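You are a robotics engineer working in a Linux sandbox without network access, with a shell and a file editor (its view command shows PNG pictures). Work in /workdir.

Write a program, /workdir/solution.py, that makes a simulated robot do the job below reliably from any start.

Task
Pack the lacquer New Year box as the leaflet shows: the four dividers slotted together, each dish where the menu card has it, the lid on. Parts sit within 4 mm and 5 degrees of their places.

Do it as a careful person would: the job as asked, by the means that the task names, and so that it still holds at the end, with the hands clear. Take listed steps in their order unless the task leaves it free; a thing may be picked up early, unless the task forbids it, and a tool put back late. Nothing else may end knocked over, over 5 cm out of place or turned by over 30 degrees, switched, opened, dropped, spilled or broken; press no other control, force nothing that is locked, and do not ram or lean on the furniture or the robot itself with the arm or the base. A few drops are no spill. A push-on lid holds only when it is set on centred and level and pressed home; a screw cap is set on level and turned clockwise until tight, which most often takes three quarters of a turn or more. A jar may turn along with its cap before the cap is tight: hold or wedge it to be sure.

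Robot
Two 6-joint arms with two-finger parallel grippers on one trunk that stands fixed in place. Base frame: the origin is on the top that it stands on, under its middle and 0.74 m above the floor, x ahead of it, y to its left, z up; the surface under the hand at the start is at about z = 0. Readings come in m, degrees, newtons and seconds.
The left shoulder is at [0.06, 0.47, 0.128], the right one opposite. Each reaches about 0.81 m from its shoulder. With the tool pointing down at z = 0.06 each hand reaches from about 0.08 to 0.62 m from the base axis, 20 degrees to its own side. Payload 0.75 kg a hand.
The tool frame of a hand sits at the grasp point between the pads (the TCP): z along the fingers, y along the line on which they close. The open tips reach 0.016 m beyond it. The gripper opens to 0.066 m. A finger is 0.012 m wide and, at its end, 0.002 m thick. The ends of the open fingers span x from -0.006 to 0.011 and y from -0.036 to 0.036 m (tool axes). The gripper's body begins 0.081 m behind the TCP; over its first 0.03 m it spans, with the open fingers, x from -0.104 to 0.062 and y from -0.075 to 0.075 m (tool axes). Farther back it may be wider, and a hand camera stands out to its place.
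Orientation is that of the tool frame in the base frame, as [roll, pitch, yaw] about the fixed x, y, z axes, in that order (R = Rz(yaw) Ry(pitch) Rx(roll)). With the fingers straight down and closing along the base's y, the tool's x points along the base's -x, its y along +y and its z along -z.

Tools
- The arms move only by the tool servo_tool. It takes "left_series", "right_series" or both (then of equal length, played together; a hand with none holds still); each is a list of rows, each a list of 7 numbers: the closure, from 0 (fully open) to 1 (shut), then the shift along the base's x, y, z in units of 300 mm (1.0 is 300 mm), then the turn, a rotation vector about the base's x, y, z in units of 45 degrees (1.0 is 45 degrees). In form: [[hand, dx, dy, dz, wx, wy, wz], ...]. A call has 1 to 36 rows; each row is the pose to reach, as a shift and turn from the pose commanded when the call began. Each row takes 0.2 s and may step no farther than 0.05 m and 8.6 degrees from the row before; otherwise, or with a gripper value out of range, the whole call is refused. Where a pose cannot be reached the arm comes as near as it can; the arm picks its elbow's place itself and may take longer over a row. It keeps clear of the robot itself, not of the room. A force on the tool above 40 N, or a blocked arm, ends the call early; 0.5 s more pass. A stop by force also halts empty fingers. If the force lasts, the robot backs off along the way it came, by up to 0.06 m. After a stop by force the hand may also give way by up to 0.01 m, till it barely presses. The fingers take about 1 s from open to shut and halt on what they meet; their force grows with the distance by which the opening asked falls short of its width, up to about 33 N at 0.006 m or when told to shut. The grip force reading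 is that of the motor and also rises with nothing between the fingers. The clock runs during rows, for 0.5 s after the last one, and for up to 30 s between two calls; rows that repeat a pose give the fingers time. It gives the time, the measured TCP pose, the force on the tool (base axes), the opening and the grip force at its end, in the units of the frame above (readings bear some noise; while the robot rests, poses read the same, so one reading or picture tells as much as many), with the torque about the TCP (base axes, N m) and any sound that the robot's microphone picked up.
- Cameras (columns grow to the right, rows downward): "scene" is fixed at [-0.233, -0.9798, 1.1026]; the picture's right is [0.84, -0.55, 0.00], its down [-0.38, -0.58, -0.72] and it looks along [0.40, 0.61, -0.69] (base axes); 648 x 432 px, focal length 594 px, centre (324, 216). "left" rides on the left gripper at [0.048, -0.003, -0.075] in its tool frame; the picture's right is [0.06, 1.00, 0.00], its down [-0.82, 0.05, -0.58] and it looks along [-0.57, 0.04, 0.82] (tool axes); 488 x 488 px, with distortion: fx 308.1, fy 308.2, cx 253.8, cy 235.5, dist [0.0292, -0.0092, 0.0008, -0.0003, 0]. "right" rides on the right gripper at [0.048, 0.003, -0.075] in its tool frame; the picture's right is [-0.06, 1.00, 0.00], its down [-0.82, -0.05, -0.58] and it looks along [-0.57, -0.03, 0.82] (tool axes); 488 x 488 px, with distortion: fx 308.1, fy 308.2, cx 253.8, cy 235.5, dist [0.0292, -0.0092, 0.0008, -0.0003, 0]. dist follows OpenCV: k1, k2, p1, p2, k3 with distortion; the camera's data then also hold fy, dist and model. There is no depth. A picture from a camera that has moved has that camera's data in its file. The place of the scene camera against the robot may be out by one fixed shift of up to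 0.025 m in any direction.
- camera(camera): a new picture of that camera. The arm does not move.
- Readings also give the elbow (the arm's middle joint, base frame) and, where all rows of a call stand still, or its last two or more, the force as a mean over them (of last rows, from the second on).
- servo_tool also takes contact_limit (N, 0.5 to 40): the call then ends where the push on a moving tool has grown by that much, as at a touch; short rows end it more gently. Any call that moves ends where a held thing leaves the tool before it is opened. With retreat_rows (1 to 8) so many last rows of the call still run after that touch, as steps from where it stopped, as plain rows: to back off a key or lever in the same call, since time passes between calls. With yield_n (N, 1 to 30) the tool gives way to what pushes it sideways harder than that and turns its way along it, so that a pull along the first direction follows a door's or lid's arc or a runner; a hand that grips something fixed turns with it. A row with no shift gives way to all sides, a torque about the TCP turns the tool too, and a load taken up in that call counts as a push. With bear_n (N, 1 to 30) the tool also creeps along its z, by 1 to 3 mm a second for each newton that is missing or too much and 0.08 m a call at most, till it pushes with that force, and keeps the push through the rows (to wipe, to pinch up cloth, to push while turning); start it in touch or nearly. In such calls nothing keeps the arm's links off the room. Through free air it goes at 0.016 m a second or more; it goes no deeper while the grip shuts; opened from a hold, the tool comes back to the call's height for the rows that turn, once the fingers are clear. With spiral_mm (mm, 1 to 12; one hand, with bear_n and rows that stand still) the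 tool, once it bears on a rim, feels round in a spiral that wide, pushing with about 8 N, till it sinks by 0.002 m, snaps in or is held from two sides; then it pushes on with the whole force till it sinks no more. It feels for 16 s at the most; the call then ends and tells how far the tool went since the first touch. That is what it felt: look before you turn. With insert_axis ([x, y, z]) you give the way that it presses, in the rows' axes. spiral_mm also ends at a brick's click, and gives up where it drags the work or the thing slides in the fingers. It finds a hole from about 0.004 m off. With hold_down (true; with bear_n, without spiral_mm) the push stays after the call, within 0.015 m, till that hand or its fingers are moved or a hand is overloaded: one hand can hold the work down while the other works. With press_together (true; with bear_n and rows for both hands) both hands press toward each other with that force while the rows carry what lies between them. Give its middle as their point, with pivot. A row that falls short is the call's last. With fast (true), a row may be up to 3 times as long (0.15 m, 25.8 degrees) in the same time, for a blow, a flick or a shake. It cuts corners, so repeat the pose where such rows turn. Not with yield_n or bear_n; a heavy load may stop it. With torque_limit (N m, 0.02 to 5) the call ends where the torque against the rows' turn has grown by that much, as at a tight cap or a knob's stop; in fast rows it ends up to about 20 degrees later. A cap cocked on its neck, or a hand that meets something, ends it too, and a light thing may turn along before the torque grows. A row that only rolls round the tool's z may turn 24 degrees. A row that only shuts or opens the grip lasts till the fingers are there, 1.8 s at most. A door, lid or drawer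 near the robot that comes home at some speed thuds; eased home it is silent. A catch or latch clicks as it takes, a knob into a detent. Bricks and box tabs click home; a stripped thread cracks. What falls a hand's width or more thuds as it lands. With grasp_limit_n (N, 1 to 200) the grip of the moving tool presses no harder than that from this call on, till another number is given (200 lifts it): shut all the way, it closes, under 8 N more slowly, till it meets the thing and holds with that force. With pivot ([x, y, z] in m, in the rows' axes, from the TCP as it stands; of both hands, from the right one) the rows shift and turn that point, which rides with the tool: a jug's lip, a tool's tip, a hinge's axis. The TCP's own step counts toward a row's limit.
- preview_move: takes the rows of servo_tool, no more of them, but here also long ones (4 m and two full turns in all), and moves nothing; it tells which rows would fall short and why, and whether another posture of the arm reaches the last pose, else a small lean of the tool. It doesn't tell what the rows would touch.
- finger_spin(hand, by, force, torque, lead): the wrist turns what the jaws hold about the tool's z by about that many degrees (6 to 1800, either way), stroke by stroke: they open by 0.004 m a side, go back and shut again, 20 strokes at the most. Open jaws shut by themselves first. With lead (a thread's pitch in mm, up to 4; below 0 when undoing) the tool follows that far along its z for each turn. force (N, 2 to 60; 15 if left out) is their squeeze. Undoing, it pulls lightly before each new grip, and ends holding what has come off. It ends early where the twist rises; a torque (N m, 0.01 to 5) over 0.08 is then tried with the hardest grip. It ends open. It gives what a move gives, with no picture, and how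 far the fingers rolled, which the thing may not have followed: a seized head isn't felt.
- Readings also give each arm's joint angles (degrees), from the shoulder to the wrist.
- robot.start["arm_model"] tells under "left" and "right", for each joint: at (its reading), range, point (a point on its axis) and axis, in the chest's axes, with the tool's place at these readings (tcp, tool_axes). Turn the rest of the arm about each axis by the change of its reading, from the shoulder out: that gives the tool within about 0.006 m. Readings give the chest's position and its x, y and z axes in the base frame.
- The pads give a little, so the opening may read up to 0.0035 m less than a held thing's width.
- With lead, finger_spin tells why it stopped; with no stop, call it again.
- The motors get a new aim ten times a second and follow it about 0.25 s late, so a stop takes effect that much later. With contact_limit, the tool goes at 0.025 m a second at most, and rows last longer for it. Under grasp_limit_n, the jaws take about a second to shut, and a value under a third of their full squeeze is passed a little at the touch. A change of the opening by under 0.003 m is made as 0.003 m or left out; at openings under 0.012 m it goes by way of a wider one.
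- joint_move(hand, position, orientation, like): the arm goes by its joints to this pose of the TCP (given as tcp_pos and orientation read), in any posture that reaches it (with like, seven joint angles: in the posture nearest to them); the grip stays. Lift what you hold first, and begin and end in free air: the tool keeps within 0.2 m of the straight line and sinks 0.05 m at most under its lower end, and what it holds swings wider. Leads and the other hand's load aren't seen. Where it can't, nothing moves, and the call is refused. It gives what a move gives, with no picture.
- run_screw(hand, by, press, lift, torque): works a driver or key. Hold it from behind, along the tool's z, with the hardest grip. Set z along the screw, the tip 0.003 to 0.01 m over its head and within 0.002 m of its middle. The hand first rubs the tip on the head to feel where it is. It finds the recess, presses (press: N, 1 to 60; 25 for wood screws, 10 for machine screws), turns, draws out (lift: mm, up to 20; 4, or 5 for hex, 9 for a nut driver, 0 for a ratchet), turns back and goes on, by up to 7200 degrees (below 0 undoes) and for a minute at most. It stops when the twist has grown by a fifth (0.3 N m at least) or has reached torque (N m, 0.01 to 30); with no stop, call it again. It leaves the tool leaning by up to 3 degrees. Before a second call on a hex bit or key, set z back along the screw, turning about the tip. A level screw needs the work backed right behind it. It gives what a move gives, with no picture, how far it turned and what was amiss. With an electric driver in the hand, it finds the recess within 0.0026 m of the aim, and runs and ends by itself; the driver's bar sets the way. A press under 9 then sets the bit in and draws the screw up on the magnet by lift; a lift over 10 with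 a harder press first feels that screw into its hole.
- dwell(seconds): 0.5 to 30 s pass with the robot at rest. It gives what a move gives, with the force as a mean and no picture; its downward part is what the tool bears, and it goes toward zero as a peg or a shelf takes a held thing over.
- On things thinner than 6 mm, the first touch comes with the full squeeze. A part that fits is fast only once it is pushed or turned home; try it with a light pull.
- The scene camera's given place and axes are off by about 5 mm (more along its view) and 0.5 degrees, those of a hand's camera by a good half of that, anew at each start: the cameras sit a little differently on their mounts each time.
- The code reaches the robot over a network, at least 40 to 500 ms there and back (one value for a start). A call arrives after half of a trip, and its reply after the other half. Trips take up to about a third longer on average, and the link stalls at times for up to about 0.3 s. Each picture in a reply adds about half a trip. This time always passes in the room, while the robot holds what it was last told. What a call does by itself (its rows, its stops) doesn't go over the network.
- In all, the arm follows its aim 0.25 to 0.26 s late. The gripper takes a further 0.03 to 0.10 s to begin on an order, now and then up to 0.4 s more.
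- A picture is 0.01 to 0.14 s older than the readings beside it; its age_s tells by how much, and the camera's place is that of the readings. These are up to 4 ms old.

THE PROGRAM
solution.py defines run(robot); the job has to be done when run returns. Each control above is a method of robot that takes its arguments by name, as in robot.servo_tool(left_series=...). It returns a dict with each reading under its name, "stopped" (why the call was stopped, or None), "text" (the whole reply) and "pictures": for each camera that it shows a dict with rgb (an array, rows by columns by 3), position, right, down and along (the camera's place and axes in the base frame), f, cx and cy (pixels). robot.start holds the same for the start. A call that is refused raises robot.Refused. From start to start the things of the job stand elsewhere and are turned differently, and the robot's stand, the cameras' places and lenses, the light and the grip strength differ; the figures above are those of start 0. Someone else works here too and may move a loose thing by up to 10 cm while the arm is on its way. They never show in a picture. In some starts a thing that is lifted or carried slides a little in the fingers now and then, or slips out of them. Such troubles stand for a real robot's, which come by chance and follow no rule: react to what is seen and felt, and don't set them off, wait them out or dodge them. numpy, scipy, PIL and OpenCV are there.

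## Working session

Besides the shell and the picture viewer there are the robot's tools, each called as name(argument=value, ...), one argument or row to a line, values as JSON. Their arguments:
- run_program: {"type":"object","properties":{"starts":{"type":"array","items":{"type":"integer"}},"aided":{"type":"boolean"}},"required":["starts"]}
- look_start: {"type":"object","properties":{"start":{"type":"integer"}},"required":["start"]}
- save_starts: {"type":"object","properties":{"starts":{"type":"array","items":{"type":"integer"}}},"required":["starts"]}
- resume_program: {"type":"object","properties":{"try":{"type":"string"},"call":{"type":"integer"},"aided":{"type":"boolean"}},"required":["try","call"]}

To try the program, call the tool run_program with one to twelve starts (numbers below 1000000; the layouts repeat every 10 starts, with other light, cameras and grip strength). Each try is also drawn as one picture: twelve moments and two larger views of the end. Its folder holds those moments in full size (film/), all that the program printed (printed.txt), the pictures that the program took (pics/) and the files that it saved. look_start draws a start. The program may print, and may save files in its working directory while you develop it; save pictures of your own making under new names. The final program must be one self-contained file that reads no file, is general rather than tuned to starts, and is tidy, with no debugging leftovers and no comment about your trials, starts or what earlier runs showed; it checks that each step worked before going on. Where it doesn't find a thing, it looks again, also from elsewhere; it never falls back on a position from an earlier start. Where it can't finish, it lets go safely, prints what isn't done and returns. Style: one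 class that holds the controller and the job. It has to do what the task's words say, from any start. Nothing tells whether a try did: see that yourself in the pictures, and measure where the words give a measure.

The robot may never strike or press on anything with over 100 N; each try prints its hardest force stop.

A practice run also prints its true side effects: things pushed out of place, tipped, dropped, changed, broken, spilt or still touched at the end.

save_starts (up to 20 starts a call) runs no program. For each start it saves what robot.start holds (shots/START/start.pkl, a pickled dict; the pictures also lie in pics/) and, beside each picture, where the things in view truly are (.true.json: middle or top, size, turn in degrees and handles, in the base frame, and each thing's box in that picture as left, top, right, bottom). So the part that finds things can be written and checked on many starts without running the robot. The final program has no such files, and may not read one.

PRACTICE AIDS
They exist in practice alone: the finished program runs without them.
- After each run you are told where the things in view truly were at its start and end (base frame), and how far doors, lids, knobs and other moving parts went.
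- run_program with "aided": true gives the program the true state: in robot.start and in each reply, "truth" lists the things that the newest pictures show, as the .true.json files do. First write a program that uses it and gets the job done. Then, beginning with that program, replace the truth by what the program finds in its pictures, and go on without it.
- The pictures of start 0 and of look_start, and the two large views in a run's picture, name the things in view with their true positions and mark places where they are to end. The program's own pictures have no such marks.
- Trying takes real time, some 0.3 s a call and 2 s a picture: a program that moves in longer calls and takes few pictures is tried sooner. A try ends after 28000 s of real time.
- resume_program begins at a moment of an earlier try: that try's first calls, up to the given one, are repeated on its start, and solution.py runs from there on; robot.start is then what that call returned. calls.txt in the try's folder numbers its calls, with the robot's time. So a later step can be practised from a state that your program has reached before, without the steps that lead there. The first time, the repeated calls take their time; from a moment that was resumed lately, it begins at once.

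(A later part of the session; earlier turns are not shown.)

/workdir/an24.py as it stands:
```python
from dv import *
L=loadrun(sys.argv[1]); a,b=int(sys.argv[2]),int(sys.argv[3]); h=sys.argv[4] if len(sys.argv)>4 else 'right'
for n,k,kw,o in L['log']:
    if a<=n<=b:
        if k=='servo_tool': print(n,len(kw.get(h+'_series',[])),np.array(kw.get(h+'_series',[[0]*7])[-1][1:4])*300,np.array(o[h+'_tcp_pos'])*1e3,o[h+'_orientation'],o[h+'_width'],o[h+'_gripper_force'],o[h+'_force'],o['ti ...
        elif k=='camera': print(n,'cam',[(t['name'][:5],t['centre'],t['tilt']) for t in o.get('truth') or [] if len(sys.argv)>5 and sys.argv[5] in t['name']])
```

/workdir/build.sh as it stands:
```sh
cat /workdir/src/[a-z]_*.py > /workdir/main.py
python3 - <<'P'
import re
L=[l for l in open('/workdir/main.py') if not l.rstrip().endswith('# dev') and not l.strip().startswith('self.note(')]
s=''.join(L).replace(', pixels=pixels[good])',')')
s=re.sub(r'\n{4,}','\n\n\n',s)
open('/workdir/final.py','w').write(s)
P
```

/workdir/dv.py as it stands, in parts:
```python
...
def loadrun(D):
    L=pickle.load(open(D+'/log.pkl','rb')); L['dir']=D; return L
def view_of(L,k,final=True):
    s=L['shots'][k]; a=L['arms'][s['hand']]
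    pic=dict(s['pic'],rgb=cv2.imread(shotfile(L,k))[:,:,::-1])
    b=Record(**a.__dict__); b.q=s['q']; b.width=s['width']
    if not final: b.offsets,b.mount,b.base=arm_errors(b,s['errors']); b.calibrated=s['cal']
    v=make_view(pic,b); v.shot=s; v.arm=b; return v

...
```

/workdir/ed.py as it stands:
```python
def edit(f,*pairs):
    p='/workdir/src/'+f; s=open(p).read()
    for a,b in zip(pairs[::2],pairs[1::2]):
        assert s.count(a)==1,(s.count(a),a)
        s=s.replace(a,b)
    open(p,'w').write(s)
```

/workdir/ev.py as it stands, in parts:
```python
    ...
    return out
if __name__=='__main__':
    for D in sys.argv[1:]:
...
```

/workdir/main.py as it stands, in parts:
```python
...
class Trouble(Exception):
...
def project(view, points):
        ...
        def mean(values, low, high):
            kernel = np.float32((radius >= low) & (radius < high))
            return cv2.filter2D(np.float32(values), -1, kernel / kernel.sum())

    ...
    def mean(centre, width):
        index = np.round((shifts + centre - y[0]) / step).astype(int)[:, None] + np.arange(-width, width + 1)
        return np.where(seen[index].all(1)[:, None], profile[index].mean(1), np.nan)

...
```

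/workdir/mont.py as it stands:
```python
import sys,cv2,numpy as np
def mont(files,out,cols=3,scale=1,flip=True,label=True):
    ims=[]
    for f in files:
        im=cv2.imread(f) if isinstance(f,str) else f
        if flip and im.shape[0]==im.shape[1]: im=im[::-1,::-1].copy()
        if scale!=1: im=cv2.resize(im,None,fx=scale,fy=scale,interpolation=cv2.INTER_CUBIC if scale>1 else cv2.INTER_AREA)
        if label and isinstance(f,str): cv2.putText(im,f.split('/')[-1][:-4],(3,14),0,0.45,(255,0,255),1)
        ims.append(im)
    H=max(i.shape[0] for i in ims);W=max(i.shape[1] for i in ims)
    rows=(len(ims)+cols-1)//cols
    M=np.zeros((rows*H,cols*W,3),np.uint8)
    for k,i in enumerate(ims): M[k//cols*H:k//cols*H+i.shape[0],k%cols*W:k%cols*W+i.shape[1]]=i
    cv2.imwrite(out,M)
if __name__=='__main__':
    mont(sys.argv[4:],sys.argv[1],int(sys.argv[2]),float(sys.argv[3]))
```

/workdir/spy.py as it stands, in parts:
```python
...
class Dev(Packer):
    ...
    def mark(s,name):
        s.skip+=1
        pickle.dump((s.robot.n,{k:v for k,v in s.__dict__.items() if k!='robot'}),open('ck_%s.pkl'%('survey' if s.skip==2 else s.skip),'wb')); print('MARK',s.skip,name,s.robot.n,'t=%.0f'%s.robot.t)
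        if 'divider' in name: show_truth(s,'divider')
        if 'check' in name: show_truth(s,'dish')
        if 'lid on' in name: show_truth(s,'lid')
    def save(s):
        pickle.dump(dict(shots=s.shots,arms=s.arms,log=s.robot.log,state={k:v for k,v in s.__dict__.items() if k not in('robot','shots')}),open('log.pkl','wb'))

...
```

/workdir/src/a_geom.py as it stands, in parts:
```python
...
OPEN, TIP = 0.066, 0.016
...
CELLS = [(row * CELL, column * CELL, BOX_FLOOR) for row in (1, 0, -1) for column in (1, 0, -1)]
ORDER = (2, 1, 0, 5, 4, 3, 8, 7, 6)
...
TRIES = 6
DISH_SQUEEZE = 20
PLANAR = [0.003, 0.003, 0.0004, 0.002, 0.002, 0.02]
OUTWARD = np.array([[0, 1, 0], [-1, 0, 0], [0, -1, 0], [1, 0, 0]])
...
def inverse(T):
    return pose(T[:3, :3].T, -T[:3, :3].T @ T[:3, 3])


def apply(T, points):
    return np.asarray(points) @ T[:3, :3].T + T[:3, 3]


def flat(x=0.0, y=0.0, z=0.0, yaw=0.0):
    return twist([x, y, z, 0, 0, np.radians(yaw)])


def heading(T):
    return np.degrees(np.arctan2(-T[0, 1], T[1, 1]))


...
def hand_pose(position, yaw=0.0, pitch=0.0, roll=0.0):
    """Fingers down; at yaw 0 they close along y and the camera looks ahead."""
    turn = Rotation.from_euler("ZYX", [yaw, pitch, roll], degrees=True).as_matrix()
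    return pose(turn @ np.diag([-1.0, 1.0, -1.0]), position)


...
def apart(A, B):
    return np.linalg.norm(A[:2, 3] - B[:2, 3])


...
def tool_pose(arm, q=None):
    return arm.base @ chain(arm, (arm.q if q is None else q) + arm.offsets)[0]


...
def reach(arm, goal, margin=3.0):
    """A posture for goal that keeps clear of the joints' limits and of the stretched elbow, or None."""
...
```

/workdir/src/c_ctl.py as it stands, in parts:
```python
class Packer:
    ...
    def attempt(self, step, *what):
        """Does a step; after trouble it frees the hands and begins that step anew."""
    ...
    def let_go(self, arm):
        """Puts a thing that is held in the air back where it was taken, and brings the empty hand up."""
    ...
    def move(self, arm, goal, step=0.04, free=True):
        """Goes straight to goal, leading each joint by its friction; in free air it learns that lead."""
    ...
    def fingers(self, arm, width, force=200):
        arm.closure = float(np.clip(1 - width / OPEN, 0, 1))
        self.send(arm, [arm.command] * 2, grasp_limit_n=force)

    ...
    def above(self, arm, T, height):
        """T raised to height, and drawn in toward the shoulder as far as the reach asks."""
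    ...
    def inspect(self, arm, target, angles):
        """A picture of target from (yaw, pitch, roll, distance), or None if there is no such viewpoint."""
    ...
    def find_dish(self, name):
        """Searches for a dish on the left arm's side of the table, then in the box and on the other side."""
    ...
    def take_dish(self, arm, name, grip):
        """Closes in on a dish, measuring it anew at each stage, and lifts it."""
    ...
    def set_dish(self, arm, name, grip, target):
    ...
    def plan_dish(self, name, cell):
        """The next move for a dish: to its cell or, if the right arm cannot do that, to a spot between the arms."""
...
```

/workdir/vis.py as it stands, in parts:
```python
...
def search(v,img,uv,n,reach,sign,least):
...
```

```bash
cd /workdir; cat > an31.py <<'P'
from dv import *
import re
R=[]
for D in sys.argv[1:]:
    L=loadrun(D); box=L['state']['box']; cur=None; low=None
    for l in open(D+'/out.txt'):
        m=re.match(r'(\d+) plan (.*) (left|right) \[(.*)\] \[(.*)\] (-?\d+) \((-?\d+), (.*)\) \((-?\d+), (.*)\)',l)
        if m: cur=m; low=None; continue
        if cur and ' lower ' in l: low=np.array(re.search(r'\[(.*)\]',l)[1].split(),float); h=float(l.split()[2])
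        if cur and low is not None and ' see ' in l and '[' in l:
            e=np.array(re.search(r'\[(.*)\]',l)[1].split(),float); t=np.array(cur[5].split(),float)
            inbox=abs(apply(inverse(box),[*t,0])[:2]).max()<.1
            if inbox:
                eh=apply(flat(yaw=heading(box)-int(cur[9])),[*e,0])[:2]; lh=apply(flat(yaw=-int(cur[9])),[*-low[:2],0])[:2]
                R.append([int(D[-2:]),int(cur[6]),float(cur[10]),*eh,*lh,h*1e3-low[2]])
            cur=None
R=np.array(R)
for lean in set(R[:,1]):
    r=R[R[:,1]==lean]; print('lean',lean,len(r),'mean',r[:,3:].mean(0),'sd',r[:,3:].std(0),'resid sd',(r[:,3:5]-r[:,5:7]).std(0))
for s in sorted(set(R[:,0])):
    r=R[R[:,0]==s]; print(s,len(r),r[:,3:5].mean(0),r[:,3:5].std(0))
n=np.hypot(R[:,3],R[:,4]); print(np.percentile(n,[50,75,90,95,100]),[(n>t).mean() for t in (1.5,2,2.5)]); print(R[n>1.9])
P
python3 an31.py runs/021* runs/020*
```

```text
lean 0.0 13 mean [ 1.05  0.07  0.44  0.15 -0.48] sd [0.87 0.47 0.7  0.39 0.78] resid sd [0.44 0.26]
lean -15.0 2 mean [0.09 0.25 0.05 0.46 0.12] sd [1.15 0.09 0.89 0.19 0.19] resid sd [0.26 0.11]
lean 15.0 15 mean [ 0.66 -0.01  0.26  0.06 -0.14] sd [0.8  0.4  0.64 0.39 0.87] resid sd [0.44 0.26]
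lean -25.0 109 mean [0.21 0.06 0.38 0.   0.42] sd [1.24 0.85 0.64 0.61 0.79] resid sd [1.01 0.47]
40.0 13 [ 0.98 -0.24] [1.1  0.87]
41.0 10 [-0.03  0.29] [1.28 0.9 ]
43.0 9 [ 0.09 -0.16] [1.21 0.67]
44.0 8 [1.3  0.59] [1.16 1.05]
46.0 9 [ 0.29 -0.63] [0.59 0.56]
49.0 9 [0.17 0.11] [1.29 0.57]
50.0 2 [0.81 0.34] [0.92 0.09]
51.0 10 [0.39 0.71] [1.02 0.46]
52.0 9 [ 0.84 -0.59] [0.9  0.59]
53.0 9 [-0.66  0.08] [1.01 0.36]
54.0 3 [-0.62  0.18] [0.73 0.09]
55.0 9 [0.29 0.01] [0.65 0.81]
56.0 10 [-0.01  0.27] [1.32 0.55]
57.0 9 [ 0.3  -0.29] [1.02 0.73]
58.0 11 [0.85 0.25] [1.47 0.6 ]
59.0 9 [-0.12  0.28] [0.68 0.74]
[1.13 1.71 2.2  2.5  3.93] [np.float64(0.3237410071942446), np.float64(0.15827338129496402), np.float64(0.050359712230215826)]
[[ 51.   -25.     3.2    2.     0.85   0.78   0.24  -0.01]
 [ 52.   -25.     3.2    2.13  -0.25   2.06  -0.64   0.98]
 [ 52.   -25.     3.2   -0.67  -1.83  -0.39  -1.28   0.71]
 [ 53.   -25.     3.2   -2.17   0.62  -0.14  -0.08   1.18]
 [ 53.   -25.     3.2   -2.23   0.02  -0.82   0.58   0.04]
 [ 55.   -25.     3.2    1.14  -1.56   0.56  -0.99   0.34]
 [ 56.   -25.     3.2    2.66   1.13   0.31   0.48  -0.43]
 [ 57.   -25.     3.2    1.81  -0.88   1.99  -0.39   0.64]
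 [ 57.   -25.     3.2   -1.72  -1.65  -0.52  -1.39   1.09]
 [ 58.   -25.     3.2    2.04   0.59   0.5    0.08   1.52]
 [ 58.   -25.     3.2    3.93  -0.16   0.87  -0.44   0.01]
 [ 58.   -25.     3.2    2.17  -0.66   1.01  -0.38  -1.35]
 [ 59.   -25.     3.2    1.42   1.27   0.72   0.14  -0.39]
 [ 40.   -25.     3.2    2.48  -2.67   2.31  -1.56   0.01]
 [ 40.   -25.     3.2    2.65  -0.75   0.61  -0.08   0.4 ]
 [ 40.   -25.     3.2    2.24  -1.04   1.53  -1.44   0.81]
 [ 40.    15.     2.2    2.19   0.62   1.29   0.93  -0.25]
 [ 41.   -25.     3.2   -3.03   0.35  -0.32   0.32   1.27]
 [ 41.   -25.     3.2    0.96   1.74   1.21   1.14   0.18]
 [ 41.   -25.     3.2    1.16  -1.55   1.14  -0.89   0.27]
 [ 43.   -25.     3.2    2.03  -0.96   0.51  -0.43  -3.16]
 [ 43.   -25.     3.2   -1.96   0.89  -0.42   0.3    0.64]
 [ 44.   -25.     3.2    0.57   3.23   0.34   1.01   2.03]
 [ 44.   -25.     3.2    2.17   0.31   1.14   1.05   1.28]
 [ 44.     0.     4.     2.96  -0.36   2.1   -0.33  -0.35]
 [ 44.   -25.     3.2    2.13   0.31   0.77  -0.14   0.95]
 [ 49.     0.     4.     2.16   0.35   1.04   0.35   0.05]]
```

```bash
cd /workdir; python3 - <<'P'
from dv import *
fs=[]
for s in range(50,60):
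    L=loadrun('runs/021_start%d'%s); l=[x for x in L['shots'] if x['hand']=='left']; fs.append(l[4]['file'])
mont(fs,'v/a.png',5,0.7)
P
```

```text
(no output)
```

View /workdir/v/a.png

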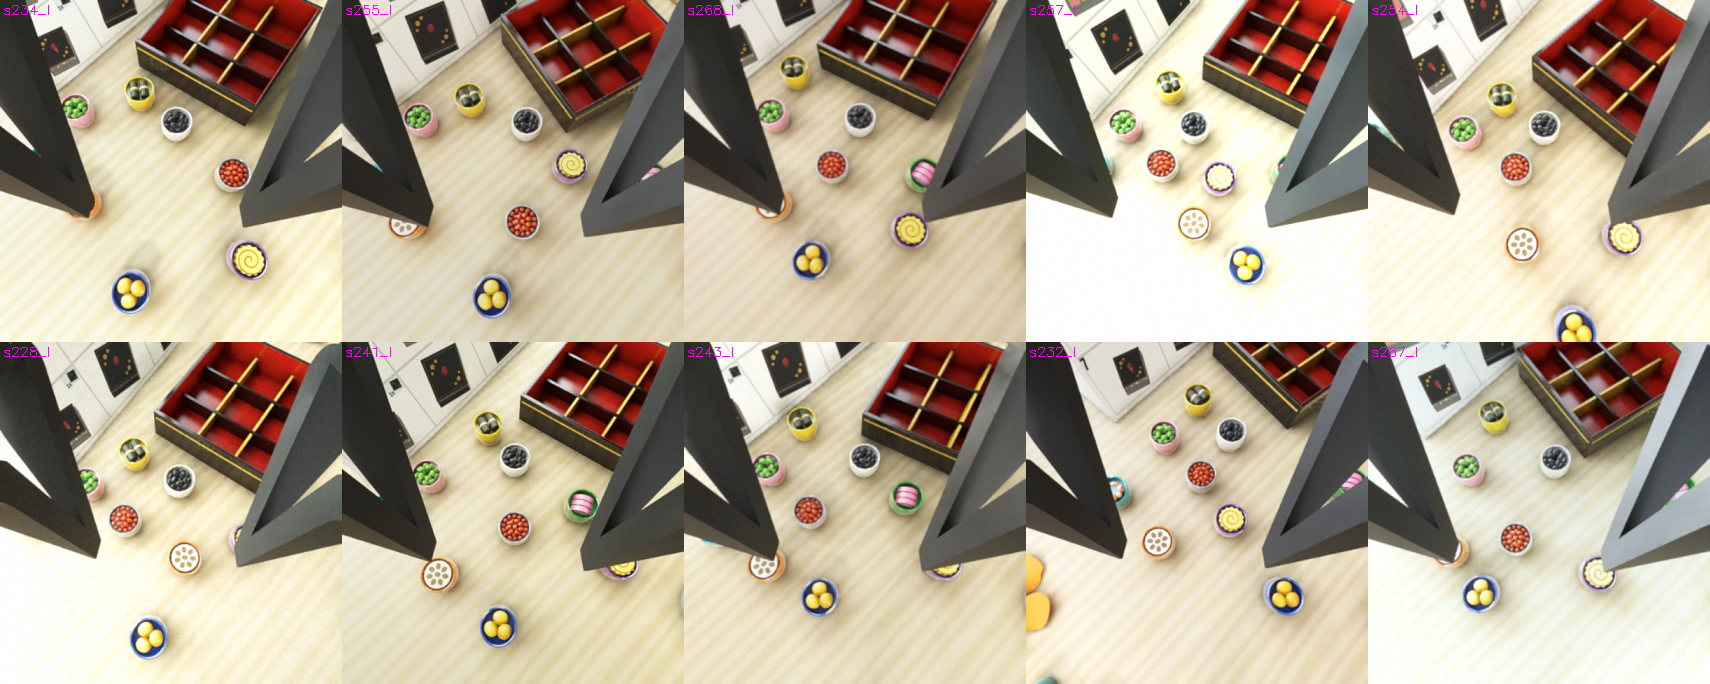

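```bash
cd /workdir; python3 - <<'P'
from ed import edit
edit('a_geom.py',"DISH_SQUEEZE = 20\n","DISH_SQUEEZE = 8\n")
P
sh build.sh
cat > exp_drop.py <<'P'
from spy import *
import traceback
def gauge(s):
    T=s.robot.truth; A=np.array([T[k]['centre'][:2] for k in ('lacquer box','lacquer lid')]); B=np.array([s.box[:2,3],s.lid[:2,3]])
    ang=lambda d:np.degrees(np.arctan2(d[1],d[0])); G=flat(yaw=ang(B[1]-B[0])-ang(A[1]-A[0]))
    G[:2,3]=B.mean(0)-G[:2,:2]@A.mean(0); return G
def drop(s,name,mode,rng,cell):
    """takes the dish and lets it fall; gives arm and place"""
    if name not in s.dishes: s.find_dish(name)
    plan=s.plan_dish(name,s.box@cell)
    if mode=='box' and plan.target[2,3]==0:
        s.take_dish(plan.arm,name,plan.take); s.set_dish(plan.arm,name,plan.put,plan.target); plan=s.plan_dish(name,s.box@cell)
    arm=plan.arm; src=s.dishes[name]; s.take_dish(arm,name,plan.take)
    for _ in range(200):
        if mode=='box': p=apply(s.box,np.r_[rng.uniform(-.105,.105,2),0]); T=hand_pose([p[0],p[1],rng.uniform(.1,.12)],heading(tool_pose(arm))+rng.uniform(-40,40),plan.take.lean+rng.uniform(-10,10))
        else:
            p=src[:3,3]+np.r_[rng.uniform(-.05,.05,2),0]
            if min([apart(flat(*p),T) for n,T in s.dishes.items() if n!=name]+[1])<.07 and _<150: continue
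            T=hand_pose([p[0],p[1],rng.uniform(.085,.12)],heading(tool_pose(arm))+rng.uniform(-60,60),plan.take.lean+(rng.uniform(55,70) if plan.take.lean<0 else -rng.uniform(55,75)))
        if reach(arm,T,5) is not None: break
    s.move(arm,s.above(arm,tool_pose(arm),.12)); arm.held=None; s.move(arm,T); s.fingers(arm,OPEN); s.robot.dwell(seconds=1)
    s.move(arm,s.above(arm,tool_pose(arm),.15)); s.dishes.pop(name)
    return arm,T[:3,3]
def collect(s):
    rng=np.random.default_rng(int(os.getcwd().split('start')[-1])); s.drops=[]
    for st in [(s.survey_right,),(s.survey_menu,)]+[(s.pack_divider,k) for k in range(4)]:
        s.attempt(*st); s.mark(st[0].__name__[5:] if st[0].__name__!='pack_divider' else 'div')
        if s.skip==2: G=s.G=gauge(s)
    s.attempt(s.survey_dishes); s.skip=99; s.mark('dishes seen')
    modes=list(rng.permutation(['pack']*2+['table']*5))+['box']*2
    for number,mode in zip(ORDER,modes):
        name=s.menu[number]
        try:
            if mode=='pack': s.attempt(s.pack_dish,number); continue
            arm,p=drop(s,name,mode,rng,flat(*CELLS[number])); first=len(s.shots)
            out=np.degrees(np.arctan2(*(p[:2]-arm.points[0,:2])[::-1]))
            s.inspect(arm,p,(out,10,0,.26)); t=s.robot.truth[name+' dish']; q=apply(G,t['centre'])
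            for a in ((out+100,5,0,.2),(out-100,5,0,.2),(out+30,-20,0,.2),(out-50,30,0,.2)): s.inspect(arm,q,a)
            t=s.robot.truth[name+' dish']; q=apply(G,t['centre'])
            print('DROP',name,mode,p,q,'box',apply(inverse(s.box),q),t['tilt'],t['yaw'])
            s.drops.append(dict(name=name,mode=mode,at=p,truth=t,centre=q,shots=list(range(first,len(s.shots))),box=s.box.copy(),others={**s.dishes,**{n:s.box@c for n,c in s.packed.items()}}))
            s.dishes[name]=flat(*q[:2],max(q[2]-.019,0))
        except (Trouble,s.robot.Refused) as e:
            print('TROUBLE',e)
            for arm in s.arms.values(): s.let_go(arm)
P
cat > solution.py <<'P'
import sys; sys.path.insert(0,'/workdir')
from exp_drop import *
def run(robot):
    sys.stdout=open('out.txt','w',buffering=1); s=Dev(robot); t=time.time()
    try: collect(s)
    except Exception: traceback.print_exc(file=sys.stdout)
    finally: s.save(); print('WALL',time.time()-t)
P
```

```text
(no output)
```

run_program(
  starts=[60,61,62,63,65,66,67,68],
  aided=true,
)

```text
start 60: the program ran to its end; ended at 1122 s after 664 calls; force stops 0; side effects: none; picture: runs/023_start60/film.png
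truly, at the start (base frame, m): lacquer box middle [0.39, -0.14, 0.026], turned -83.0 degrees; gold divider middle [0.118, -0.308, 0.017], turned -63.0 degrees; black divider middle [0.172, -0.281, 0.017], turned -63.0 degrees; gold divider middle [0.145, -0.294, 0.017], turned -63.0 degrees; black divider middle [0.199, -0.267, 0.017], turned -63.0 degrees; bean dish middle [0.351, 0.03, 0.019], turned -87.0 degrees; chestnut dish middle [0.242, 0.242, 0.019], turned -28.0 degrees; pea dish middle [0.482, 0.114, 0.019], turned -2.0 degrees; fish cake dish middle [0.21, -0.08, 0.019], turned -3.0 degrees; prawn dish middle [0.453, 0.201, 0.019], turned 78.0 degrees; omelette dish middle [0.158, 0.117, 0.019], turned 112.0 degrees; kelp dish middle [0.43, 0.028, 0.019], turned 140.0 degrees; lotus root dish middle [0.369, 0.208, 0.019], turned -171.0 degrees; roe dish middle [0.239, 0.039, 0.019], turned -161.0 degrees; lacquer lid middle [0.454, -0.435, 0.018], turned -81.0 degrees; leaflet middle [0.641, -0.069, 0.133], turned -91.0 degrees
truly, at the end (base frame, m):

start 61: the program ran to its end; ended at 999 s after 640 calls; force stops 0; side effects: none; picture: runs/023_start61/film.png
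truly, at the start (base frame, m): lacquer box middle [0.357, -0.151, 0.026], turned -108.0 degrees; gold divider middle [0.203, -0.424, 0.017], turned -102.0 degrees; black divider middle [0.262, -0.437, 0.017], turned -102.0 degrees; gold divider middle [0.233, -0.43, 0.017], turned -102.0 degrees; black divider middle [0.291, -0.443, 0.017], turned -102.0 degrees; bean dish middle [0.34, 0.022, 0.019], turned -88.0 degrees; chestnut dish middle [0.215, 0.229, 0.019], turned -71.0 degrees; pea dish middle [0.467, 0.127, 0.019], turned 6.0 degrees; fish cake dish middle [0.156, -0.027, 0.019], turned 37.0 degrees; prawn dish middle [0.447, 0.241, 0.019], turned 54.0 degrees; omelette dish middle [0.248, 0.032, 0.019], turned 76.0 degrees; kelp dish middle [0.435, 0.05, 0.019], turned 158.0 degrees; lotus root dish middle [0.362, 0.242, 0.019], turned 165.0 degrees; roe dish middle [0.247, 0.137, 0.019], turned -111.0 degrees; lacquer lid middle [0.457, -0.421, 0.018], turned -93.0 degrees; leaflet middle [0.617, 0.009, 0.133], turned -93.0 degrees
truly, at the end (base frame, m): lacquer box middle [0.358, -0.152, 0.026], turned -107.0 degrees; gold divider middle [0.391, -0.161, 0.018], turned 73.0 degrees; black divider middle [0.368, -0.119, 0.018], turned 163.0 degrees; gold divider middle [0.326, -0.141, 0.018], turned -107.0 degrees; black divider middle [0.348, -0.184, 0.018], turned 163.0 degrees; bean dish middle [0.277, -0.196, 0.029], turned -18.0 degrees; chestnut dish middle [0.41, -0.245, 0.029], turned -95.0 degrees; pea dish middle [0.494, 0.186, 0.019], turned -20.0 degrees; fish cake dish middle [0.377, -0.087, 0.025], turned 8.0 degrees; prawn dish middle [0.476, 0.239, 0.019], turned 3.0 degrees; omelette dish middle [0.339, -0.217, 0.025], turned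 -47.0 degrees; kelp dish middle [0.388, 0.08, 0.023], turned 135.0 degrees; lotus root dish middle [0.345, 0.302, 0.019], turned -76.0 degrees; roe dish middle [0.269, 0.21, 0.019], turned 176.0 degrees; lacquer lid middle [0.457, -0.421, 0.018], turned -93.0 degrees; spinner nut middle [0.237, 0.45, 0.013], turned -90.0 degrees

start 62: the program ran to its end; ended at 927 s after 647 calls; force stops 0; side effects: none; picture: runs/023_start62/film.png
truly, at the start (base frame, m): lacquer box middle [0.387, -0.134, 0.026], turned -78.0 degrees; gold divider middle [0.188, -0.426, 0.017], turned -95.0 degrees; black divider middle [0.248, -0.431, 0.017], turned -95.0 degrees; gold divider middle [0.218, -0.429, 0.017], turned -95.0 degrees; black divider middle [0.278, -0.434, 0.017], turned -95.0 degrees; bean dish middle [0.34, 0.034, 0.019], turned -101.0 degrees; chestnut dish middle [0.25, 0.229, 0.019], turned -88.0 degrees; pea dish middle [0.448, 0.12, 0.019], turned -26.0 degrees; fish cake dish middle [0.213, 0.04, 0.019], turned 4.0 degrees; prawn dish middle [0.423, 0.214, 0.019], turned 81.0 degrees; omelette dish middle [0.18, 0.113, 0.019], turned 77.0 degrees; kelp dish middle [0.48, 0.041, 0.019], turned 141.0 degrees; lotus root dish middle [0.341, 0.214, 0.019], turned -146.0 degrees; roe dish middle [0.318, 0.118, 0.019], turned -142.0 degrees; lacquer lid middle [0.445, -0.441, 0.018], turned -89.0 degrees; leaflet middle [0.641, -0.054, 0.133], turned -91.0 degrees
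truly, at the end (base frame, m): lacquer box middle [0.387, -0.135, 0.026], turned -78.0 degrees; gold divider middle [0.42, -0.128, 0.018], turned 102.0 degrees; black divider middle [0.38, -0.101, 0.018], turned -168.0 degrees; gold divider middle [0.354, -0.141, 0.018], turned -78.0 degrees; black divider middle [0.394, -0.167, 0.018], turned -168.0 degrees; bean dish middle [0.44, -0.058, 0.029], turned -82.0 degrees; chestnut dish middle [0.365, -0.269, 0.023], turned -168.0 degrees; pea dish middle [0.431, 0.09, 0.023], turned 9.0 degrees; fish cake dish middle [0.326, -0.007, 0.023], turned 81.0 degrees; prawn dish middle [0.438, 0.215, 0.023], turned 112.0 degrees; omelette dish middle [0.404, -0.201, 0.025], turned -27.0 degrees; kelp dish middle [0.77, 0.399, 0.0], turned 0.0 degrees; lotus root dish middle [0.347, 0.31, 0.023], turned 87.0 degrees; roe dish middle [0.467, -0.186, 0.025], turned 78.0 degrees; lacquer lid middle [0.445, -0.441, 0.018], turned -89.0 degrees; spinner nut middle [0.237, 0.45, 0.013], turned -90.0 degrees

start 63: the program ran to its end; ended at 1092 s after 652 calls; force stops 0; side effects: none; picture: runs/023_start63/film.png
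truly, at the start (base frame, m): lacquer box middle [0.329, -0.163, 0.026], turned -80.0 degrees; gold divider middle [0.194, -0.443, 0.017], turned -81.0 degrees; black divider middle [0.254, -0.434, 0.017], turned -81.0 degrees; gold divider middle [0.224, -0.438, 0.017], turned -81.0 degrees; black divider middle [0.283, -0.429, 0.017], turned -81.0 degrees; bean dish middle [0.354, 0.048, 0.019], turned -74.0 degrees; chestnut dish middle [0.173, 0.148, 0.019], turned -31.0 degrees; pea dish middle [0.436, 0.117, 0.019], turned -5.0 degrees; fish cake dish middle [0.204, 0.008, 0.019], turned 65.0 degrees; prawn dish middle [0.421, 0.193, 0.019], turned 81.0 degrees; omelette dish middle [0.272, 0.084, 0.019], turned 93.0 degrees; kelp dish middle [0.433, 0.02, 0.019], turned 155.0 degrees; lotus root dish middle [0.256, 0.156, 0.019], turned -158.0 degrees; roe dish middle [0.347, 0.125, 0.019], turned -130.0 degrees; lacquer lid middle [0.45, -0.441, 0.018], turned -98.0 degrees; leaflet middle [0.603, 0.039, 0.133], turned -82.0 degrees
truly, at the end (base frame, m): lacquer box middle [0.33, -0.163, 0.026], turned -79.0 degrees; gold divider middle [0.363, -0.156, 0.018], turned -79.0 degrees; black divider middle [0.323, -0.129, 0.018], turned -169.0 degrees; gold divider middle [0.296, -0.169, 0.018], turned -79.0 degrees; black divider middle [0.336, -0.196, 0.018], turned -169.0 degrees; bean dish middle [0.239, -0.098, 0.029], turned 12.0 degrees; chestnut dish middle [0.226, -0.164, 0.071], turned 5.0 degrees; pea dish middle [0.275, -0.244, 0.025], turned 159.0 degrees; fish cake dish middle [0.318, -0.097, 0.025], turned 41.0 degrees; prawn dish middle [0.377, 0.241, 0.023], turned 110.0 degrees; omelette dish middle [0.187, -0.071, 0.023], turned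 -124.0 degrees; kelp dish middle [0.293, -0.022, 0.019], turned 84.0 degrees; lotus root dish middle [0.259, 0.16, 0.019], turned -145.0 degrees; roe dish middle [0.291, 0.127, 0.019], turned -108.0 degrees; lacquer lid middle [0.45, -0.441, 0.018], turned -98.0 degrees; divider rack middle [0.237, -0.436, 0.008], turned -81.0 degrees

start 65: the program ran to its end; ended at 888 s after 607 calls; force stops 0; side effects: none; picture: runs/023_start65/film.png
truly, at the start (base frame, m): lacquer box middle [0.343, -0.124, 0.026], turned -84.0 degrees; gold divider middle [0.177, -0.374, 0.017], turned -87.0 degrees; black divider middle [0.236, -0.371, 0.017], turned -87.0 degrees; gold divider middle [0.206, -0.372, 0.017], turned -87.0 degrees; black divider middle [0.266, -0.369, 0.017], turned -87.0 degrees; bean dish middle [0.34, 0.043, 0.019], turned -62.0 degrees; chestnut dish middle [0.231, 0.231, 0.019], turned -54.0 degrees; pea dish middle [0.443, 0.139, 0.019], turned -5.0 degrees; fish cake dish middle [0.154, -0.052, 0.019], turned -3.0 degrees; prawn dish middle [0.473, 0.235, 0.019], turned 101.0 degrees; omelette dish middle [0.21, 0.049, 0.019], turned 90.0 degrees; kelp dish middle [0.425, 0.054, 0.019], turned 165.0 degrees; lotus root dish middle [0.26, 0.127, 0.019], turned 157.0 degrees; roe dish middle [0.36, 0.142, 0.019], turned -155.0 degrees; lacquer lid middle [0.451, -0.441, 0.018], turned -80.0 degrees; leaflet middle [0.612, -0.029, 0.133], turned -83.0 degrees
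truly, at the end (base frame, m):

start 66: the program ran to its end; ended at 1113 s after 789 calls; force stops 0; side effects: none; picture: runs/023_start66/film.png
truly, at the start (base frame, m): lacquer box middle [0.324, -0.166, 0.026], turned -81.0 degrees; gold divider middle [0.21, -0.421, 0.017], turned -88.0 degrees; black divider middle [0.27, -0.42, 0.017], turned -88.0 degrees; gold divider middle [0.24, -0.421, 0.017], turned -88.0 degrees; black divider middle [0.3, -0.419, 0.017], turned -88.0 degrees; bean dish middle [0.354, 0.03, 0.019], turned -77.0 degrees; chestnut dish middle [0.207, 0.219, 0.019], turned -88.0 degrees; pea dish middle [0.432, 0.141, 0.019], turned -3.0 degrees; fish cake dish middle [0.23, 0.019, 0.019], turned 24.0 degrees; prawn dish middle [0.432, 0.217, 0.019], turned 64.0 degrees; omelette dish middle [0.144, 0.049, 0.019], turned 146.0 degrees; kelp dish middle [0.426, 0.016, 0.019], turned 162.0 degrees; lotus root dish middle [0.309, 0.229, 0.019], turned 153.0 degrees; roe dish middle [0.279, 0.111, 0.019], turned -110.0 degrees; lacquer lid middle [0.461, -0.451, 0.018], turned -93.0 degrees; leaflet middle [0.597, 0.01, 0.133], turned -86.0 degrees
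truly, at the end (base frame, m):

start 67: the program ran to its end; ended at 976 s after 603 calls; force stops 1, the hardest at 44 N; side effects: none; picture: runs/023_start67/film.png
truly, at the start (base frame, m): lacquer box middle [0.31, -0.148, 0.026], turned -76.0 degrees; gold divider middle [0.209, -0.41, 0.017], turned -109.0 degrees; black divider middle [0.266, -0.43, 0.017], turned -109.0 degrees; gold divider middle [0.238, -0.42, 0.017], turned -109.0 degrees; black divider middle [0.294, -0.44, 0.017], turned -109.0 degrees; bean dish middle [0.342, 0.023, 0.019], turned -79.0 degrees; chestnut dish middle [0.249, 0.213, 0.019], turned -73.0 degrees; pea dish middle [0.442, 0.136, 0.019], turned -21.0 degrees; fish cake dish middle [0.253, 0.029, 0.019], turned 29.0 degrees; prawn dish middle [0.421, 0.249, 0.019], turned 58.0 degrees; omelette dish middle [0.16, 0.068, 0.019], turned 88.0 degrees; kelp dish middle [0.463, 0.041, 0.019], turned 157.0 degrees; lotus root dish middle [0.333, 0.234, 0.019], turned -148.0 degrees; roe dish middle [0.343, 0.14, 0.019], turned -152.0 degrees; lacquer lid middle [0.46, -0.415, 0.018], turned -91.0 degrees; leaflet middle [0.609, -0.009, 0.133], turned -91.0 degrees
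truly, at the end (base frame, m): lacquer box middle [0.311, -0.148, 0.026], turned -76.0 degrees; gold divider middle [0.343, -0.139, 0.018], turned -76.0 degrees; black divider middle [0.302, -0.115, 0.018], turned -165.0 degrees; gold divider middle [0.277, -0.156, 0.018], turned -76.0 degrees; black divider middle [0.319, -0.181, 0.018], turned -165.0 degrees; bean dish middle [0.385, -0.193, 0.029], turned 12.0 degrees; chestnut dish middle [0.351, -0.061, 0.029], turned 13.0 degrees; pea dish middle [0.263, -0.229, 0.025], turned 160.0 degrees; fish cake dish middle [0.295, -0.082, 0.025], turned 13.0 degrees; prawn dish middle [0.423, 0.205, 0.019], turned 122.0 degrees; omelette dish middle [0.104, 0.065, 0.019], turned -53.0 degrees; kelp dish middle [0.281, 0.311, 0.023], turned -111.0 degrees; lotus root dish middle [0.337, 0.238, 0.019], turned -144.0 degrees; roe dish middle [0.306, 0.204, 0.019], turned -160.0 degrees; lacquer lid middle [0.46, -0.415, 0.018], turned -91.0 degrees; spinner nut middle [0.237, 0.45, 0.013], turned -90.0 degrees

start 68: the program ran to its end; ended at 1017 s after 618 calls; force stops 0; side effects: none; picture: runs/023_start68/film.png
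truly, at the start (base frame, m): lacquer box middle [0.38, -0.263, 0.026], turned -102.0 degrees; gold divider middle [0.195, -0.506, 0.017], turned -110.0 degrees; black divider middle [0.251, -0.526, 0.017], turned -110.0 degrees; gold divider middle [0.223, -0.516, 0.017], turned -110.0 degrees; black divider middle [0.279, -0.536, 0.017], turned -110.0 degrees; bean dish middle [0.359, -0.053, 0.019], turned -82.0 degrees; chestnut dish middle [0.152, 0.095, 0.019], turned -75.0 degrees; pea dish middle [0.438, 0.021, 0.019], turned -22.0 degrees; fish cake dish middle [0.172, -0.097, 0.019], turned 16.0 degrees; prawn dish middle [0.43, 0.143, 0.019], turned 87.0 degrees; omelette dish middle [0.269, 0.061, 0.019], turned 114.0 degrees; kelp dish middle [0.444, -0.069, 0.019], turned 170.0 degrees; lotus root dish middle [0.325, 0.154, 0.019], turned -173.0 degrees; roe dish middle [0.347, 0.036, 0.019], turned -129.0 degrees; lacquer lid middle [0.452, -0.51, 0.018], turned -90.0 degrees; divider rack middle [0.237, -0.521, 0.008], turned -110.0 degrees
truly, at the end (base frame, m):
```

```bash
cd /workdir; for d in runs/023*; do echo == $d; grep -E "DROP|TROUBLE|Stopped|NOTE|Traceback" $d/out.txt | cut -c1-150 | head -12; done
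```

```text
== runs/023_start60
TROUBLE the roe dish is not where it was
NOTE 299 ['heard: thud']
DROP lotus root table [0.36 0.26 0.12] [0.37 0.26 0.11] box [0.05 0.39 0.11] 61 -165.0
TROUBLE the right hand did not get to its place
DROP prawn table [0.44 0.24 0.11] [0.44 0.21 0.02] box [0.11 0.33 0.02] 0 78.0
DROP fish cake table [ 0.17 -0.08  0.09] [ 0.2  -0.07  0.02] box [-0.17  0.09  0.02] 0 -3.0
DROP chestnut box [ 0.27 -0.14  0.12] [0.23 0.25 0.02] box [-0.09  0.4   0.02] 0 -28.0
DROP bean box [ 0.48 -0.13  0.11] [0.34 0.04 0.02] box [-0.01  0.18  0.02] 0 -87.0
== runs/023_start61
DROP roe table [0.29 0.19 0.09] [0.27 0.22 0.02] box [-0.19  0.32  0.02] 180 176.0
DROP lotus root table [0.37 0.25 0.11] [0.34 0.31 0.02] box [-0.14  0.43  0.02] 180 -76.0
DROP kelp table [0.39 0.09 0.09] [0.39 0.09 0.02] box [-0.04  0.23  0.02] 90 135.0
DROP prawn table [0.49 0.28 0.11] [0.47 0.25 0.02] box [0.   0.41 0.02] 0 3.0
437 TROUBLE the fish cake dish is not where it was
DROP pea table [0.46 0.15 0.09] [0.49 0.19 0.02] box [0.03 0.36 0.02] 180 -20.0
DROP chestnut box [ 0.43 -0.22  0.1 ] [ 0.41 -0.22  0.03] box [ 0.07 -0.06  0.03] 90 -96.0
DROP bean box [ 0.27 -0.21  0.11] [ 0.28 -0.19  0.03] box [-0.06 -0.07  0.03] 90 -18.0
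== runs/023_start62
DROP lotus root table [0.37 0.26 0.1 ] [0.37 0.26 0.02] box [0.06 0.39 0.02] 90 -93.0
TROUBLE a pose is out of the left arm's reach
DROP prawn table [0.44 0.21 0.11] [0.45 0.21 0.02] box [0.12 0.33 0.02] 72 112.0
NOTE 484 ['stopped in row 3 (right hand): the held thing left the tool; the commanded pose is now the measured one']
TROUBLE a part slipped out of the right hand
DROP pea table [0.44 0.09 0.09] [0.44 0.09 0.02] box [0.09 0.21 0.02] 72 9.0
DROP chestnut box [ 0.37 -0.25  0.1 ] [ 0.37 -0.27  0.02] box [-0.05 -0.13  0.02] 90 -168.0
DROP bean box [ 0.47 -0.06  0.1 ] [ 0.45 -0.06  0.03] box [0.07 0.06 0.03] 90 -82.0
== runs/023_start63
NOTE 54 ["right hand out of reach, approached as far as the arm can: row 5 (row 5: the arm would meet the robot's body; short by 0.005 m and 0.0 degre
NOTE 55 ["right hand out of reach, approached as far as the arm can: row 1 (row 1: the arm would meet the robot's body; short by 0.007 m and 1.0 degre
NOTE 56 ["right hand out of reach, approached as far as the arm can: row 1 (row 1: the arm would meet the robot's body; short by 0.006 m and 1.0 degre
DROP roe table [0.32 0.13 0.09] [0.28 0.13 0.02] box [0.02 0.3  0.02] 180 -108.0
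DROP lotus root table [0.23 0.19 0.09] [0.25 0.16 0.02] box [-0.01  0.33  0.02] 0 -145.0
TROUBLE a pose is out of the right arm's reach
TROUBLE a pose is out of the right arm's reach
DROP prawn table [0.37 0.24 0.1 ] [0.42 0.19 0.02] box [0.16 0.33 0.02] 0 81.0
415 TROUBLE the fish cake dish is not where it was
DROP chestnut box [ 0.22 -0.17  0.1 ] [ 0.22 -0.16  0.07] box [-0.1   0.02  0.07] 0 5.0
DROP bean box [ 0.27 -0.07  0.1 ] [ 0.23 -0.1   0.03] box [-0.08  0.08  0.03] 90 12.0
== runs/023_start65
NOTE 260 ['heard: thud']
DROP roe table [0.33 0.15 0.12] [0.33 0.09 0.02] box [0.02 0.21 0.02] 180 -174.0
TROUBLE a pose is out of the right arm's reach
DROP kelp table [0.36 0.11 0.09] [0.37 0.12 0.08] box [0.07 0.23 0.08] 69 133.0
TROUBLE the prawn dish is not where it was
DROP fish cake table [ 0.17 -0.08  0.12] [ 0.14 -0.05  0.02] box [-0.18  0.09  0.02] 0 -3.0
DROP chestnut box [ 0.24 -0.22  0.12] [0.21 0.24 0.02] box [-0.07  0.36  0.02] 0 -54.0
DROP bean box [ 0.36 -0.2   0.11] [0.32 0.05 0.02] box [0.02 0.16 0.02] 0 -58.0
== runs/023_start66
NOTE 259 ['stopped in row 3 (right hand): the held thing left the tool; the commanded pose is now the measured one']
259 TROUBLE a part slipped out of the right hand
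271 TROUBLE the roe dish is not where it was
319 TROUBLE the roe dish is not where it was
367 TROUBLE the roe dish is not where it was
412 TROUBLE the roe dish was not found
457 TROUBLE the roe dish is not where it was
TROUBLE the roe dish is not where it was
DROP kelp table [ 0.43 -0.04  0.09] [ 0.45 -0.08  0.02] box [0.14 0.06 0.02] 180 -52.0
DROP omelette table [0.1  0.01 0.11] [0.06 0.05 0.02] box [-0.22  0.26  0.02] 180 -102.0
DROP prawn table [0.39 0.21 0.09] [0.34 0.22 0.02] box [0.08 0.38 0.02] 180 96.0
DROP fish cake table [ 0.19 -0.03  0.1 ] [0.23 0.02 0.02] box [-0.06  0.2   0.02] 0 24.0
== runs/023_start67
DROP roe table [0.33 0.15 0.1 ] [0.33 0.14 0.09] box [0.09 0.27 0.09] 63 -166.0
NOTE 286 ['stopped in row 4 (left hand): the force on the tool passed its limit at 44 N (the readings are from after the stop); the commanded pose is 
TROUBLE the left arm met something
TROUBLE a pose is out of the left arm's reach
DROP omelette table [0.14 0.03 0.09] [0.11 0.06 0.02] box [-0.15  0.26  0.02] 180 -53.0
DROP prawn table [0.47 0.22 0.11] [0.43 0.2  0.02] box [0.2  0.31 0.02] 180 122.0
DROP chestnut box [ 0.34 -0.04  0.11] [ 0.36 -0.06  0.03] box [0.06 0.07 0.03] 90 13.0
DROP bean box [ 0.38 -0.18  0.1 ] [ 0.39 -0.19  0.03] box [ 0.06 -0.06  0.03] 90 12.0
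== runs/023_start68
TROUBLE a pose is out of the right arm's reach
TROUBLE the lotus root dish is not where it was
NOTE 312 ['heard: thud']
DROP kelp table [ 0.44 -0.1   0.12] [ 0.43 -0.05  0.02] box [0.02 0.2  0.02] 0 170.0
NOTE 482 ['heard: thud']
DROP fish cake table [ 0.18 -0.11  0.11] [ 0.16 -0.09  0.02] box [-0.24  0.12  0.02] 0 16.0
TROUBLE a pose is out of the right arm's reach
DROP chestnut box [ 0.36 -0.35  0.11] [0.14 0.1  0.02] box [-0.3   0.3   0.02] 0 -75.0
DROP bean box [ 0.47 -0.24  0.12] [ 0.35 -0.04  0.02] box [-0.06  0.2   0.02] 0 -82.0
```

```bash
cd /workdir; python3 - <<'P'
from dv import *
for s in (60,65,66,68,62):
    L=loadrun('runs/023_start%d'%s)
    print(s,[(x['n'],len(x['truth'] or [])) for x in L['shots'] if x['n']>240][::4])
P
cat runs/023_start60/printed.txt | tail -5; python3 an24.py runs/023_start66 255 272 right roe;  python3 an24.py runs/023_start62 480 490 right fish
```

```text
60 [(243, 16), (252, 16), (260, 16), (292, 16), (308, 0), (327, 0), (355, 0), (388, 0), (410, 0), (430, 0), (451, 0), (465, 0), (487, 0), (514, 0), (539, 0), (560, 0), (595, 0), (645, 0), (660, 0)]
65 [(241, 16), (264, 16), (273, 16), (305, 16), (322, 0), (346, 0), (366, 0), (397, 0), (415, 0), (433, 0), (472, 0), (495, 0), (513, 0), (538, 0), (572, 0), (592, 0), (607, 0)]
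66 [(252, 16), (276, 16), (284, 16), (292, 16), (302, 16), (319, 16), (330, 16), (338, 16), (346, 16), (356, 16), (376, 16), (384, 16), (392, 16), (402, 16), (410, 16), (419, 16), (427, 16), (435, 16), (444, 16), (468, 16), (491, 16), (516, 16), (545, 16), (560, 16), (582, 16), (602, 16), (617, 0), (637, 0), (652, 0), (666, 0), (681, 0), (694, 0), (717, 0), (774, 0), (789, 0)]
68 [(241, 16), (249, 16), (277, 16), (305, 0), (320, 0), (360, 0), (385, 0), (404, 0), (430, 0), (456, 0), (477, 0), (493, 0), (517, 0), (578, 0), (598, 0), (614, 0)]
62 [(247, 16), (256, 16), (264, 16), (279, 16), (313, 16), (333, 16), (351, 16), (369, 16), (382, 16), (408, 16), (433, 16), (454, 16), (478, 16), (498, 16), (514, 16), (534, 16), (569, 16), (588, 16), (630, 16), (647, 16)]
255 4 [  1.1  11.2 -23.7] [277.4 112.3  38.3] [178.7, 25.7, -112.6] 0.0619 0.0 [-1.4, -6.0, 0.3] 346.6
256 cam [('roe d', [0.279, 0.111, 0.019], 0)]
257 2 [0. 0. 0.] [277.8 113.5  39.1] [179.0, 25.6, -112.4] 0.0456 4.9 [-1.8, -5.8, 0.3] 348.8
258 5 [-1.06 -0.75 65.05] [277.1 111.3  73.7] [179.1, 24.3, -112.0] 0.0456 5.1 [0.2, 0.5, -2.7] 350.4
259 3 [ 1.3  -3.72 41.3 ] [277.8 112.1 118.9] [178.9, 24.0, -111.7] 0.0323 0.1 [0.2, -0.3, -2.4] 352.1
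268 4 [-11.11 -24.6   10.51] [268.3  87.6 115.7] [178.9, 24.8, -112.4] 0.0 2.0 [2.7, 7.3, 1.3] 354.3
269 2 [ -1.16   1.14 -44.73] [266.7  88.6  97.7] [178.8, 26.0, -112.1] 0.0 1.9 [0.8, 1.7, 1.1] 355.3
270 2 [0. 0. 0.] [265.8  87.9  95.5] [178.7, 25.8, -112.2] 0.0626 0.1 [-1.8, -2.5, 0.7] 357.1
271 cam [('roe d', [0.255, 0.083, 0.023], 90)]
272 4 [-3.68 -9.77 38.18] [262.8  81.  111.6] [178.7, 25.7, -112.0] 0.0626 0.0 [3.5, 6.2, -0.1] 358.5
480 2 [ 1.87 -4.8  -4.35] [219.5  33.5  34.5] [176.3, 23.2, -116.1] 0.0621 0.1 [-0.2, -2.1, 0.7] 700.6
481 cam [('fish ', [0.213, 0.04, 0.019], 0)]
482 2 [0. 0. 0.] [220.2  33.4  34.2] [176.2, 23.2, -115.9] 0.0453 8.9 [-0.2, -1.6, 3.5] 703.2
483 5 [-1.5   3.5  67.69] [218.4  32.4  75.9] [176.4, 22.9, -115.9] 0.0453 7.9 [0.2, -0.5, -2.6] 704.9
484 3 [-2.18 -2.23 41.45] [215.9  33.9 122.4] [176.2, 22.9, -115.4] 0.0189 0.0 [-1.0, 1.2, 0.0] 707.7
485 17 [  76.72 -415.58   71.63] [ 291.2 -380.1  197. ] [179.7, -1.6, 173.8] 0.0 12.6 [0.4, -0.1, -2.9] 711.8
488 0 [0 0 0] [ 291.9 -380.1  198.4] [179.6, -1.4, 173.8] 0.0 12.6 [-0.7, 0.9, -1.1] 716.8
489 0 [0 0 0] [ 291.9 -380.1  198.6] [179.5, -1.4, 173.8] 0.0 12.9 [-0.3, 0.1, -0.9] 717.8
490 0 [0 0 0] [ 292.  -380.1  198.8] [179.5, -1.3, 173.8] 0.0 13.0 [0.4, 0.3, -1.2] 718.9
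```

View /workdir/runs/023_start60/film.png

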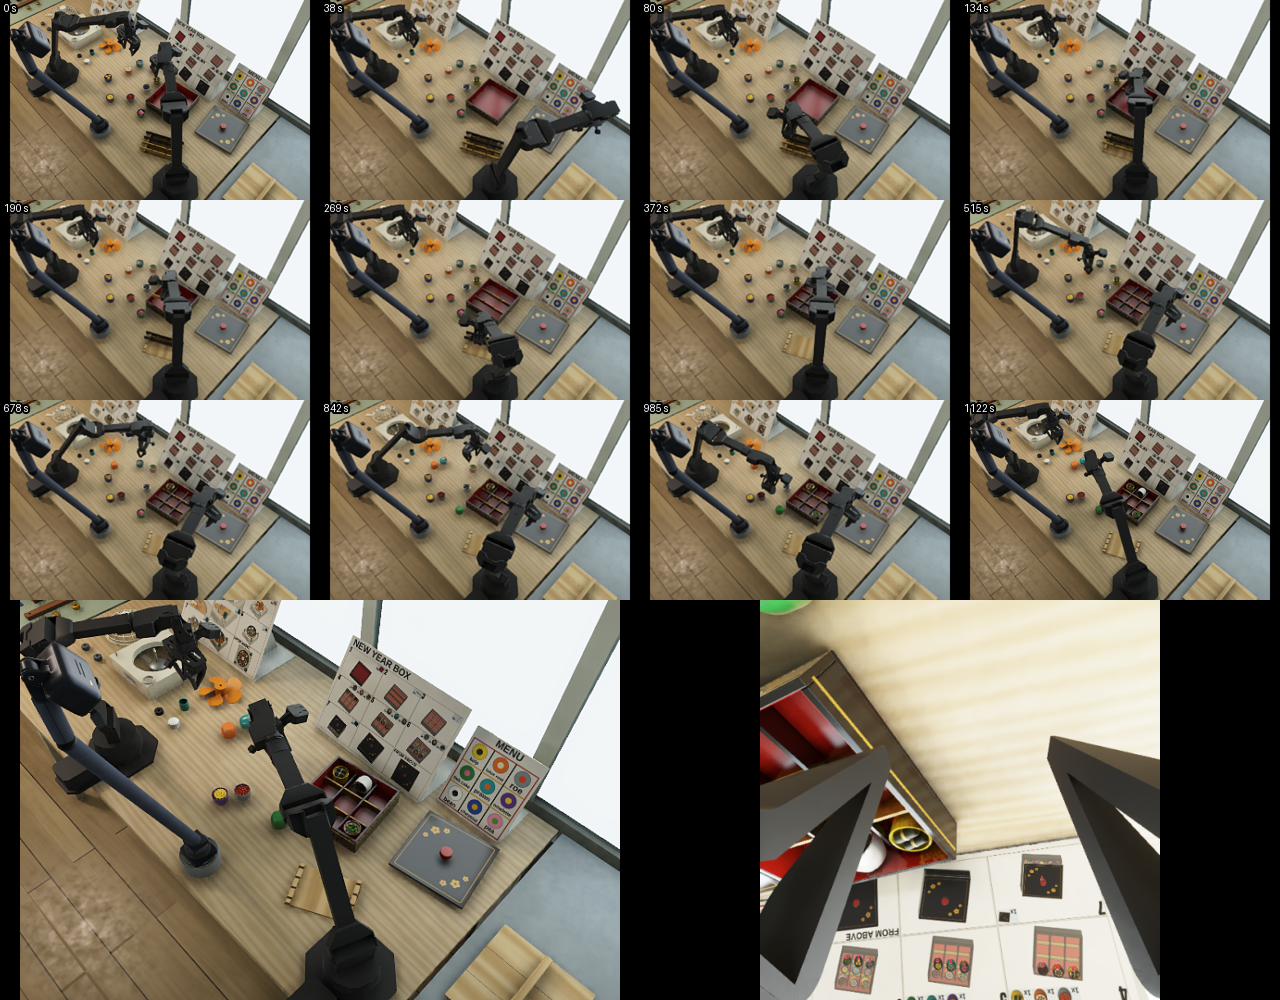

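```bash
cd /workdir; cat > dropset.py <<'P'
from dv import *
def drops():
    for D in sorted(glob.glob('runs/023*')):
        L=loadrun(D)
        for d in L['state']['drops']:
            tr=[t for k in d['shots'] for t in L['shots'][k]['truth'] or [] if t['name']==d['name']+' dish']
            d['ok']=bool(tr) and bool(L['shots'][d['shots'][-1]]['truth']); yield D,L,d
if __name__=='__main__':
    ims=[]
    for D,L,d in drops():
        if not d['ok'] or d['truth']['tilt']==0: continue
        row=[]
        for k in d['shots'][1:4]:
            v=view_of(L,k); p=project(v,apply(inverse(v.T),d['centre'])).astype(int)
            im=cv2.copyMakeBorder(cv2.imread(L['shots'][k]['file']),200,200,200,200,0); p=np.clip(p,-100,580)+200
            c=im[p[1]-70:p[1]+70,p[0]-70:p[0]+70][::-1,::-1].copy(); cv2.putText(c,'%s %s %d'%(D[-2:],d['name'][:4],d['truth']['tilt']),(2,12),0,.4,(255,0,255),1); ims.append(c)
    mont(ims,'v/a.png',12,1,flip=False)
P
python3 dropset.py
```

```text
(no output)
```

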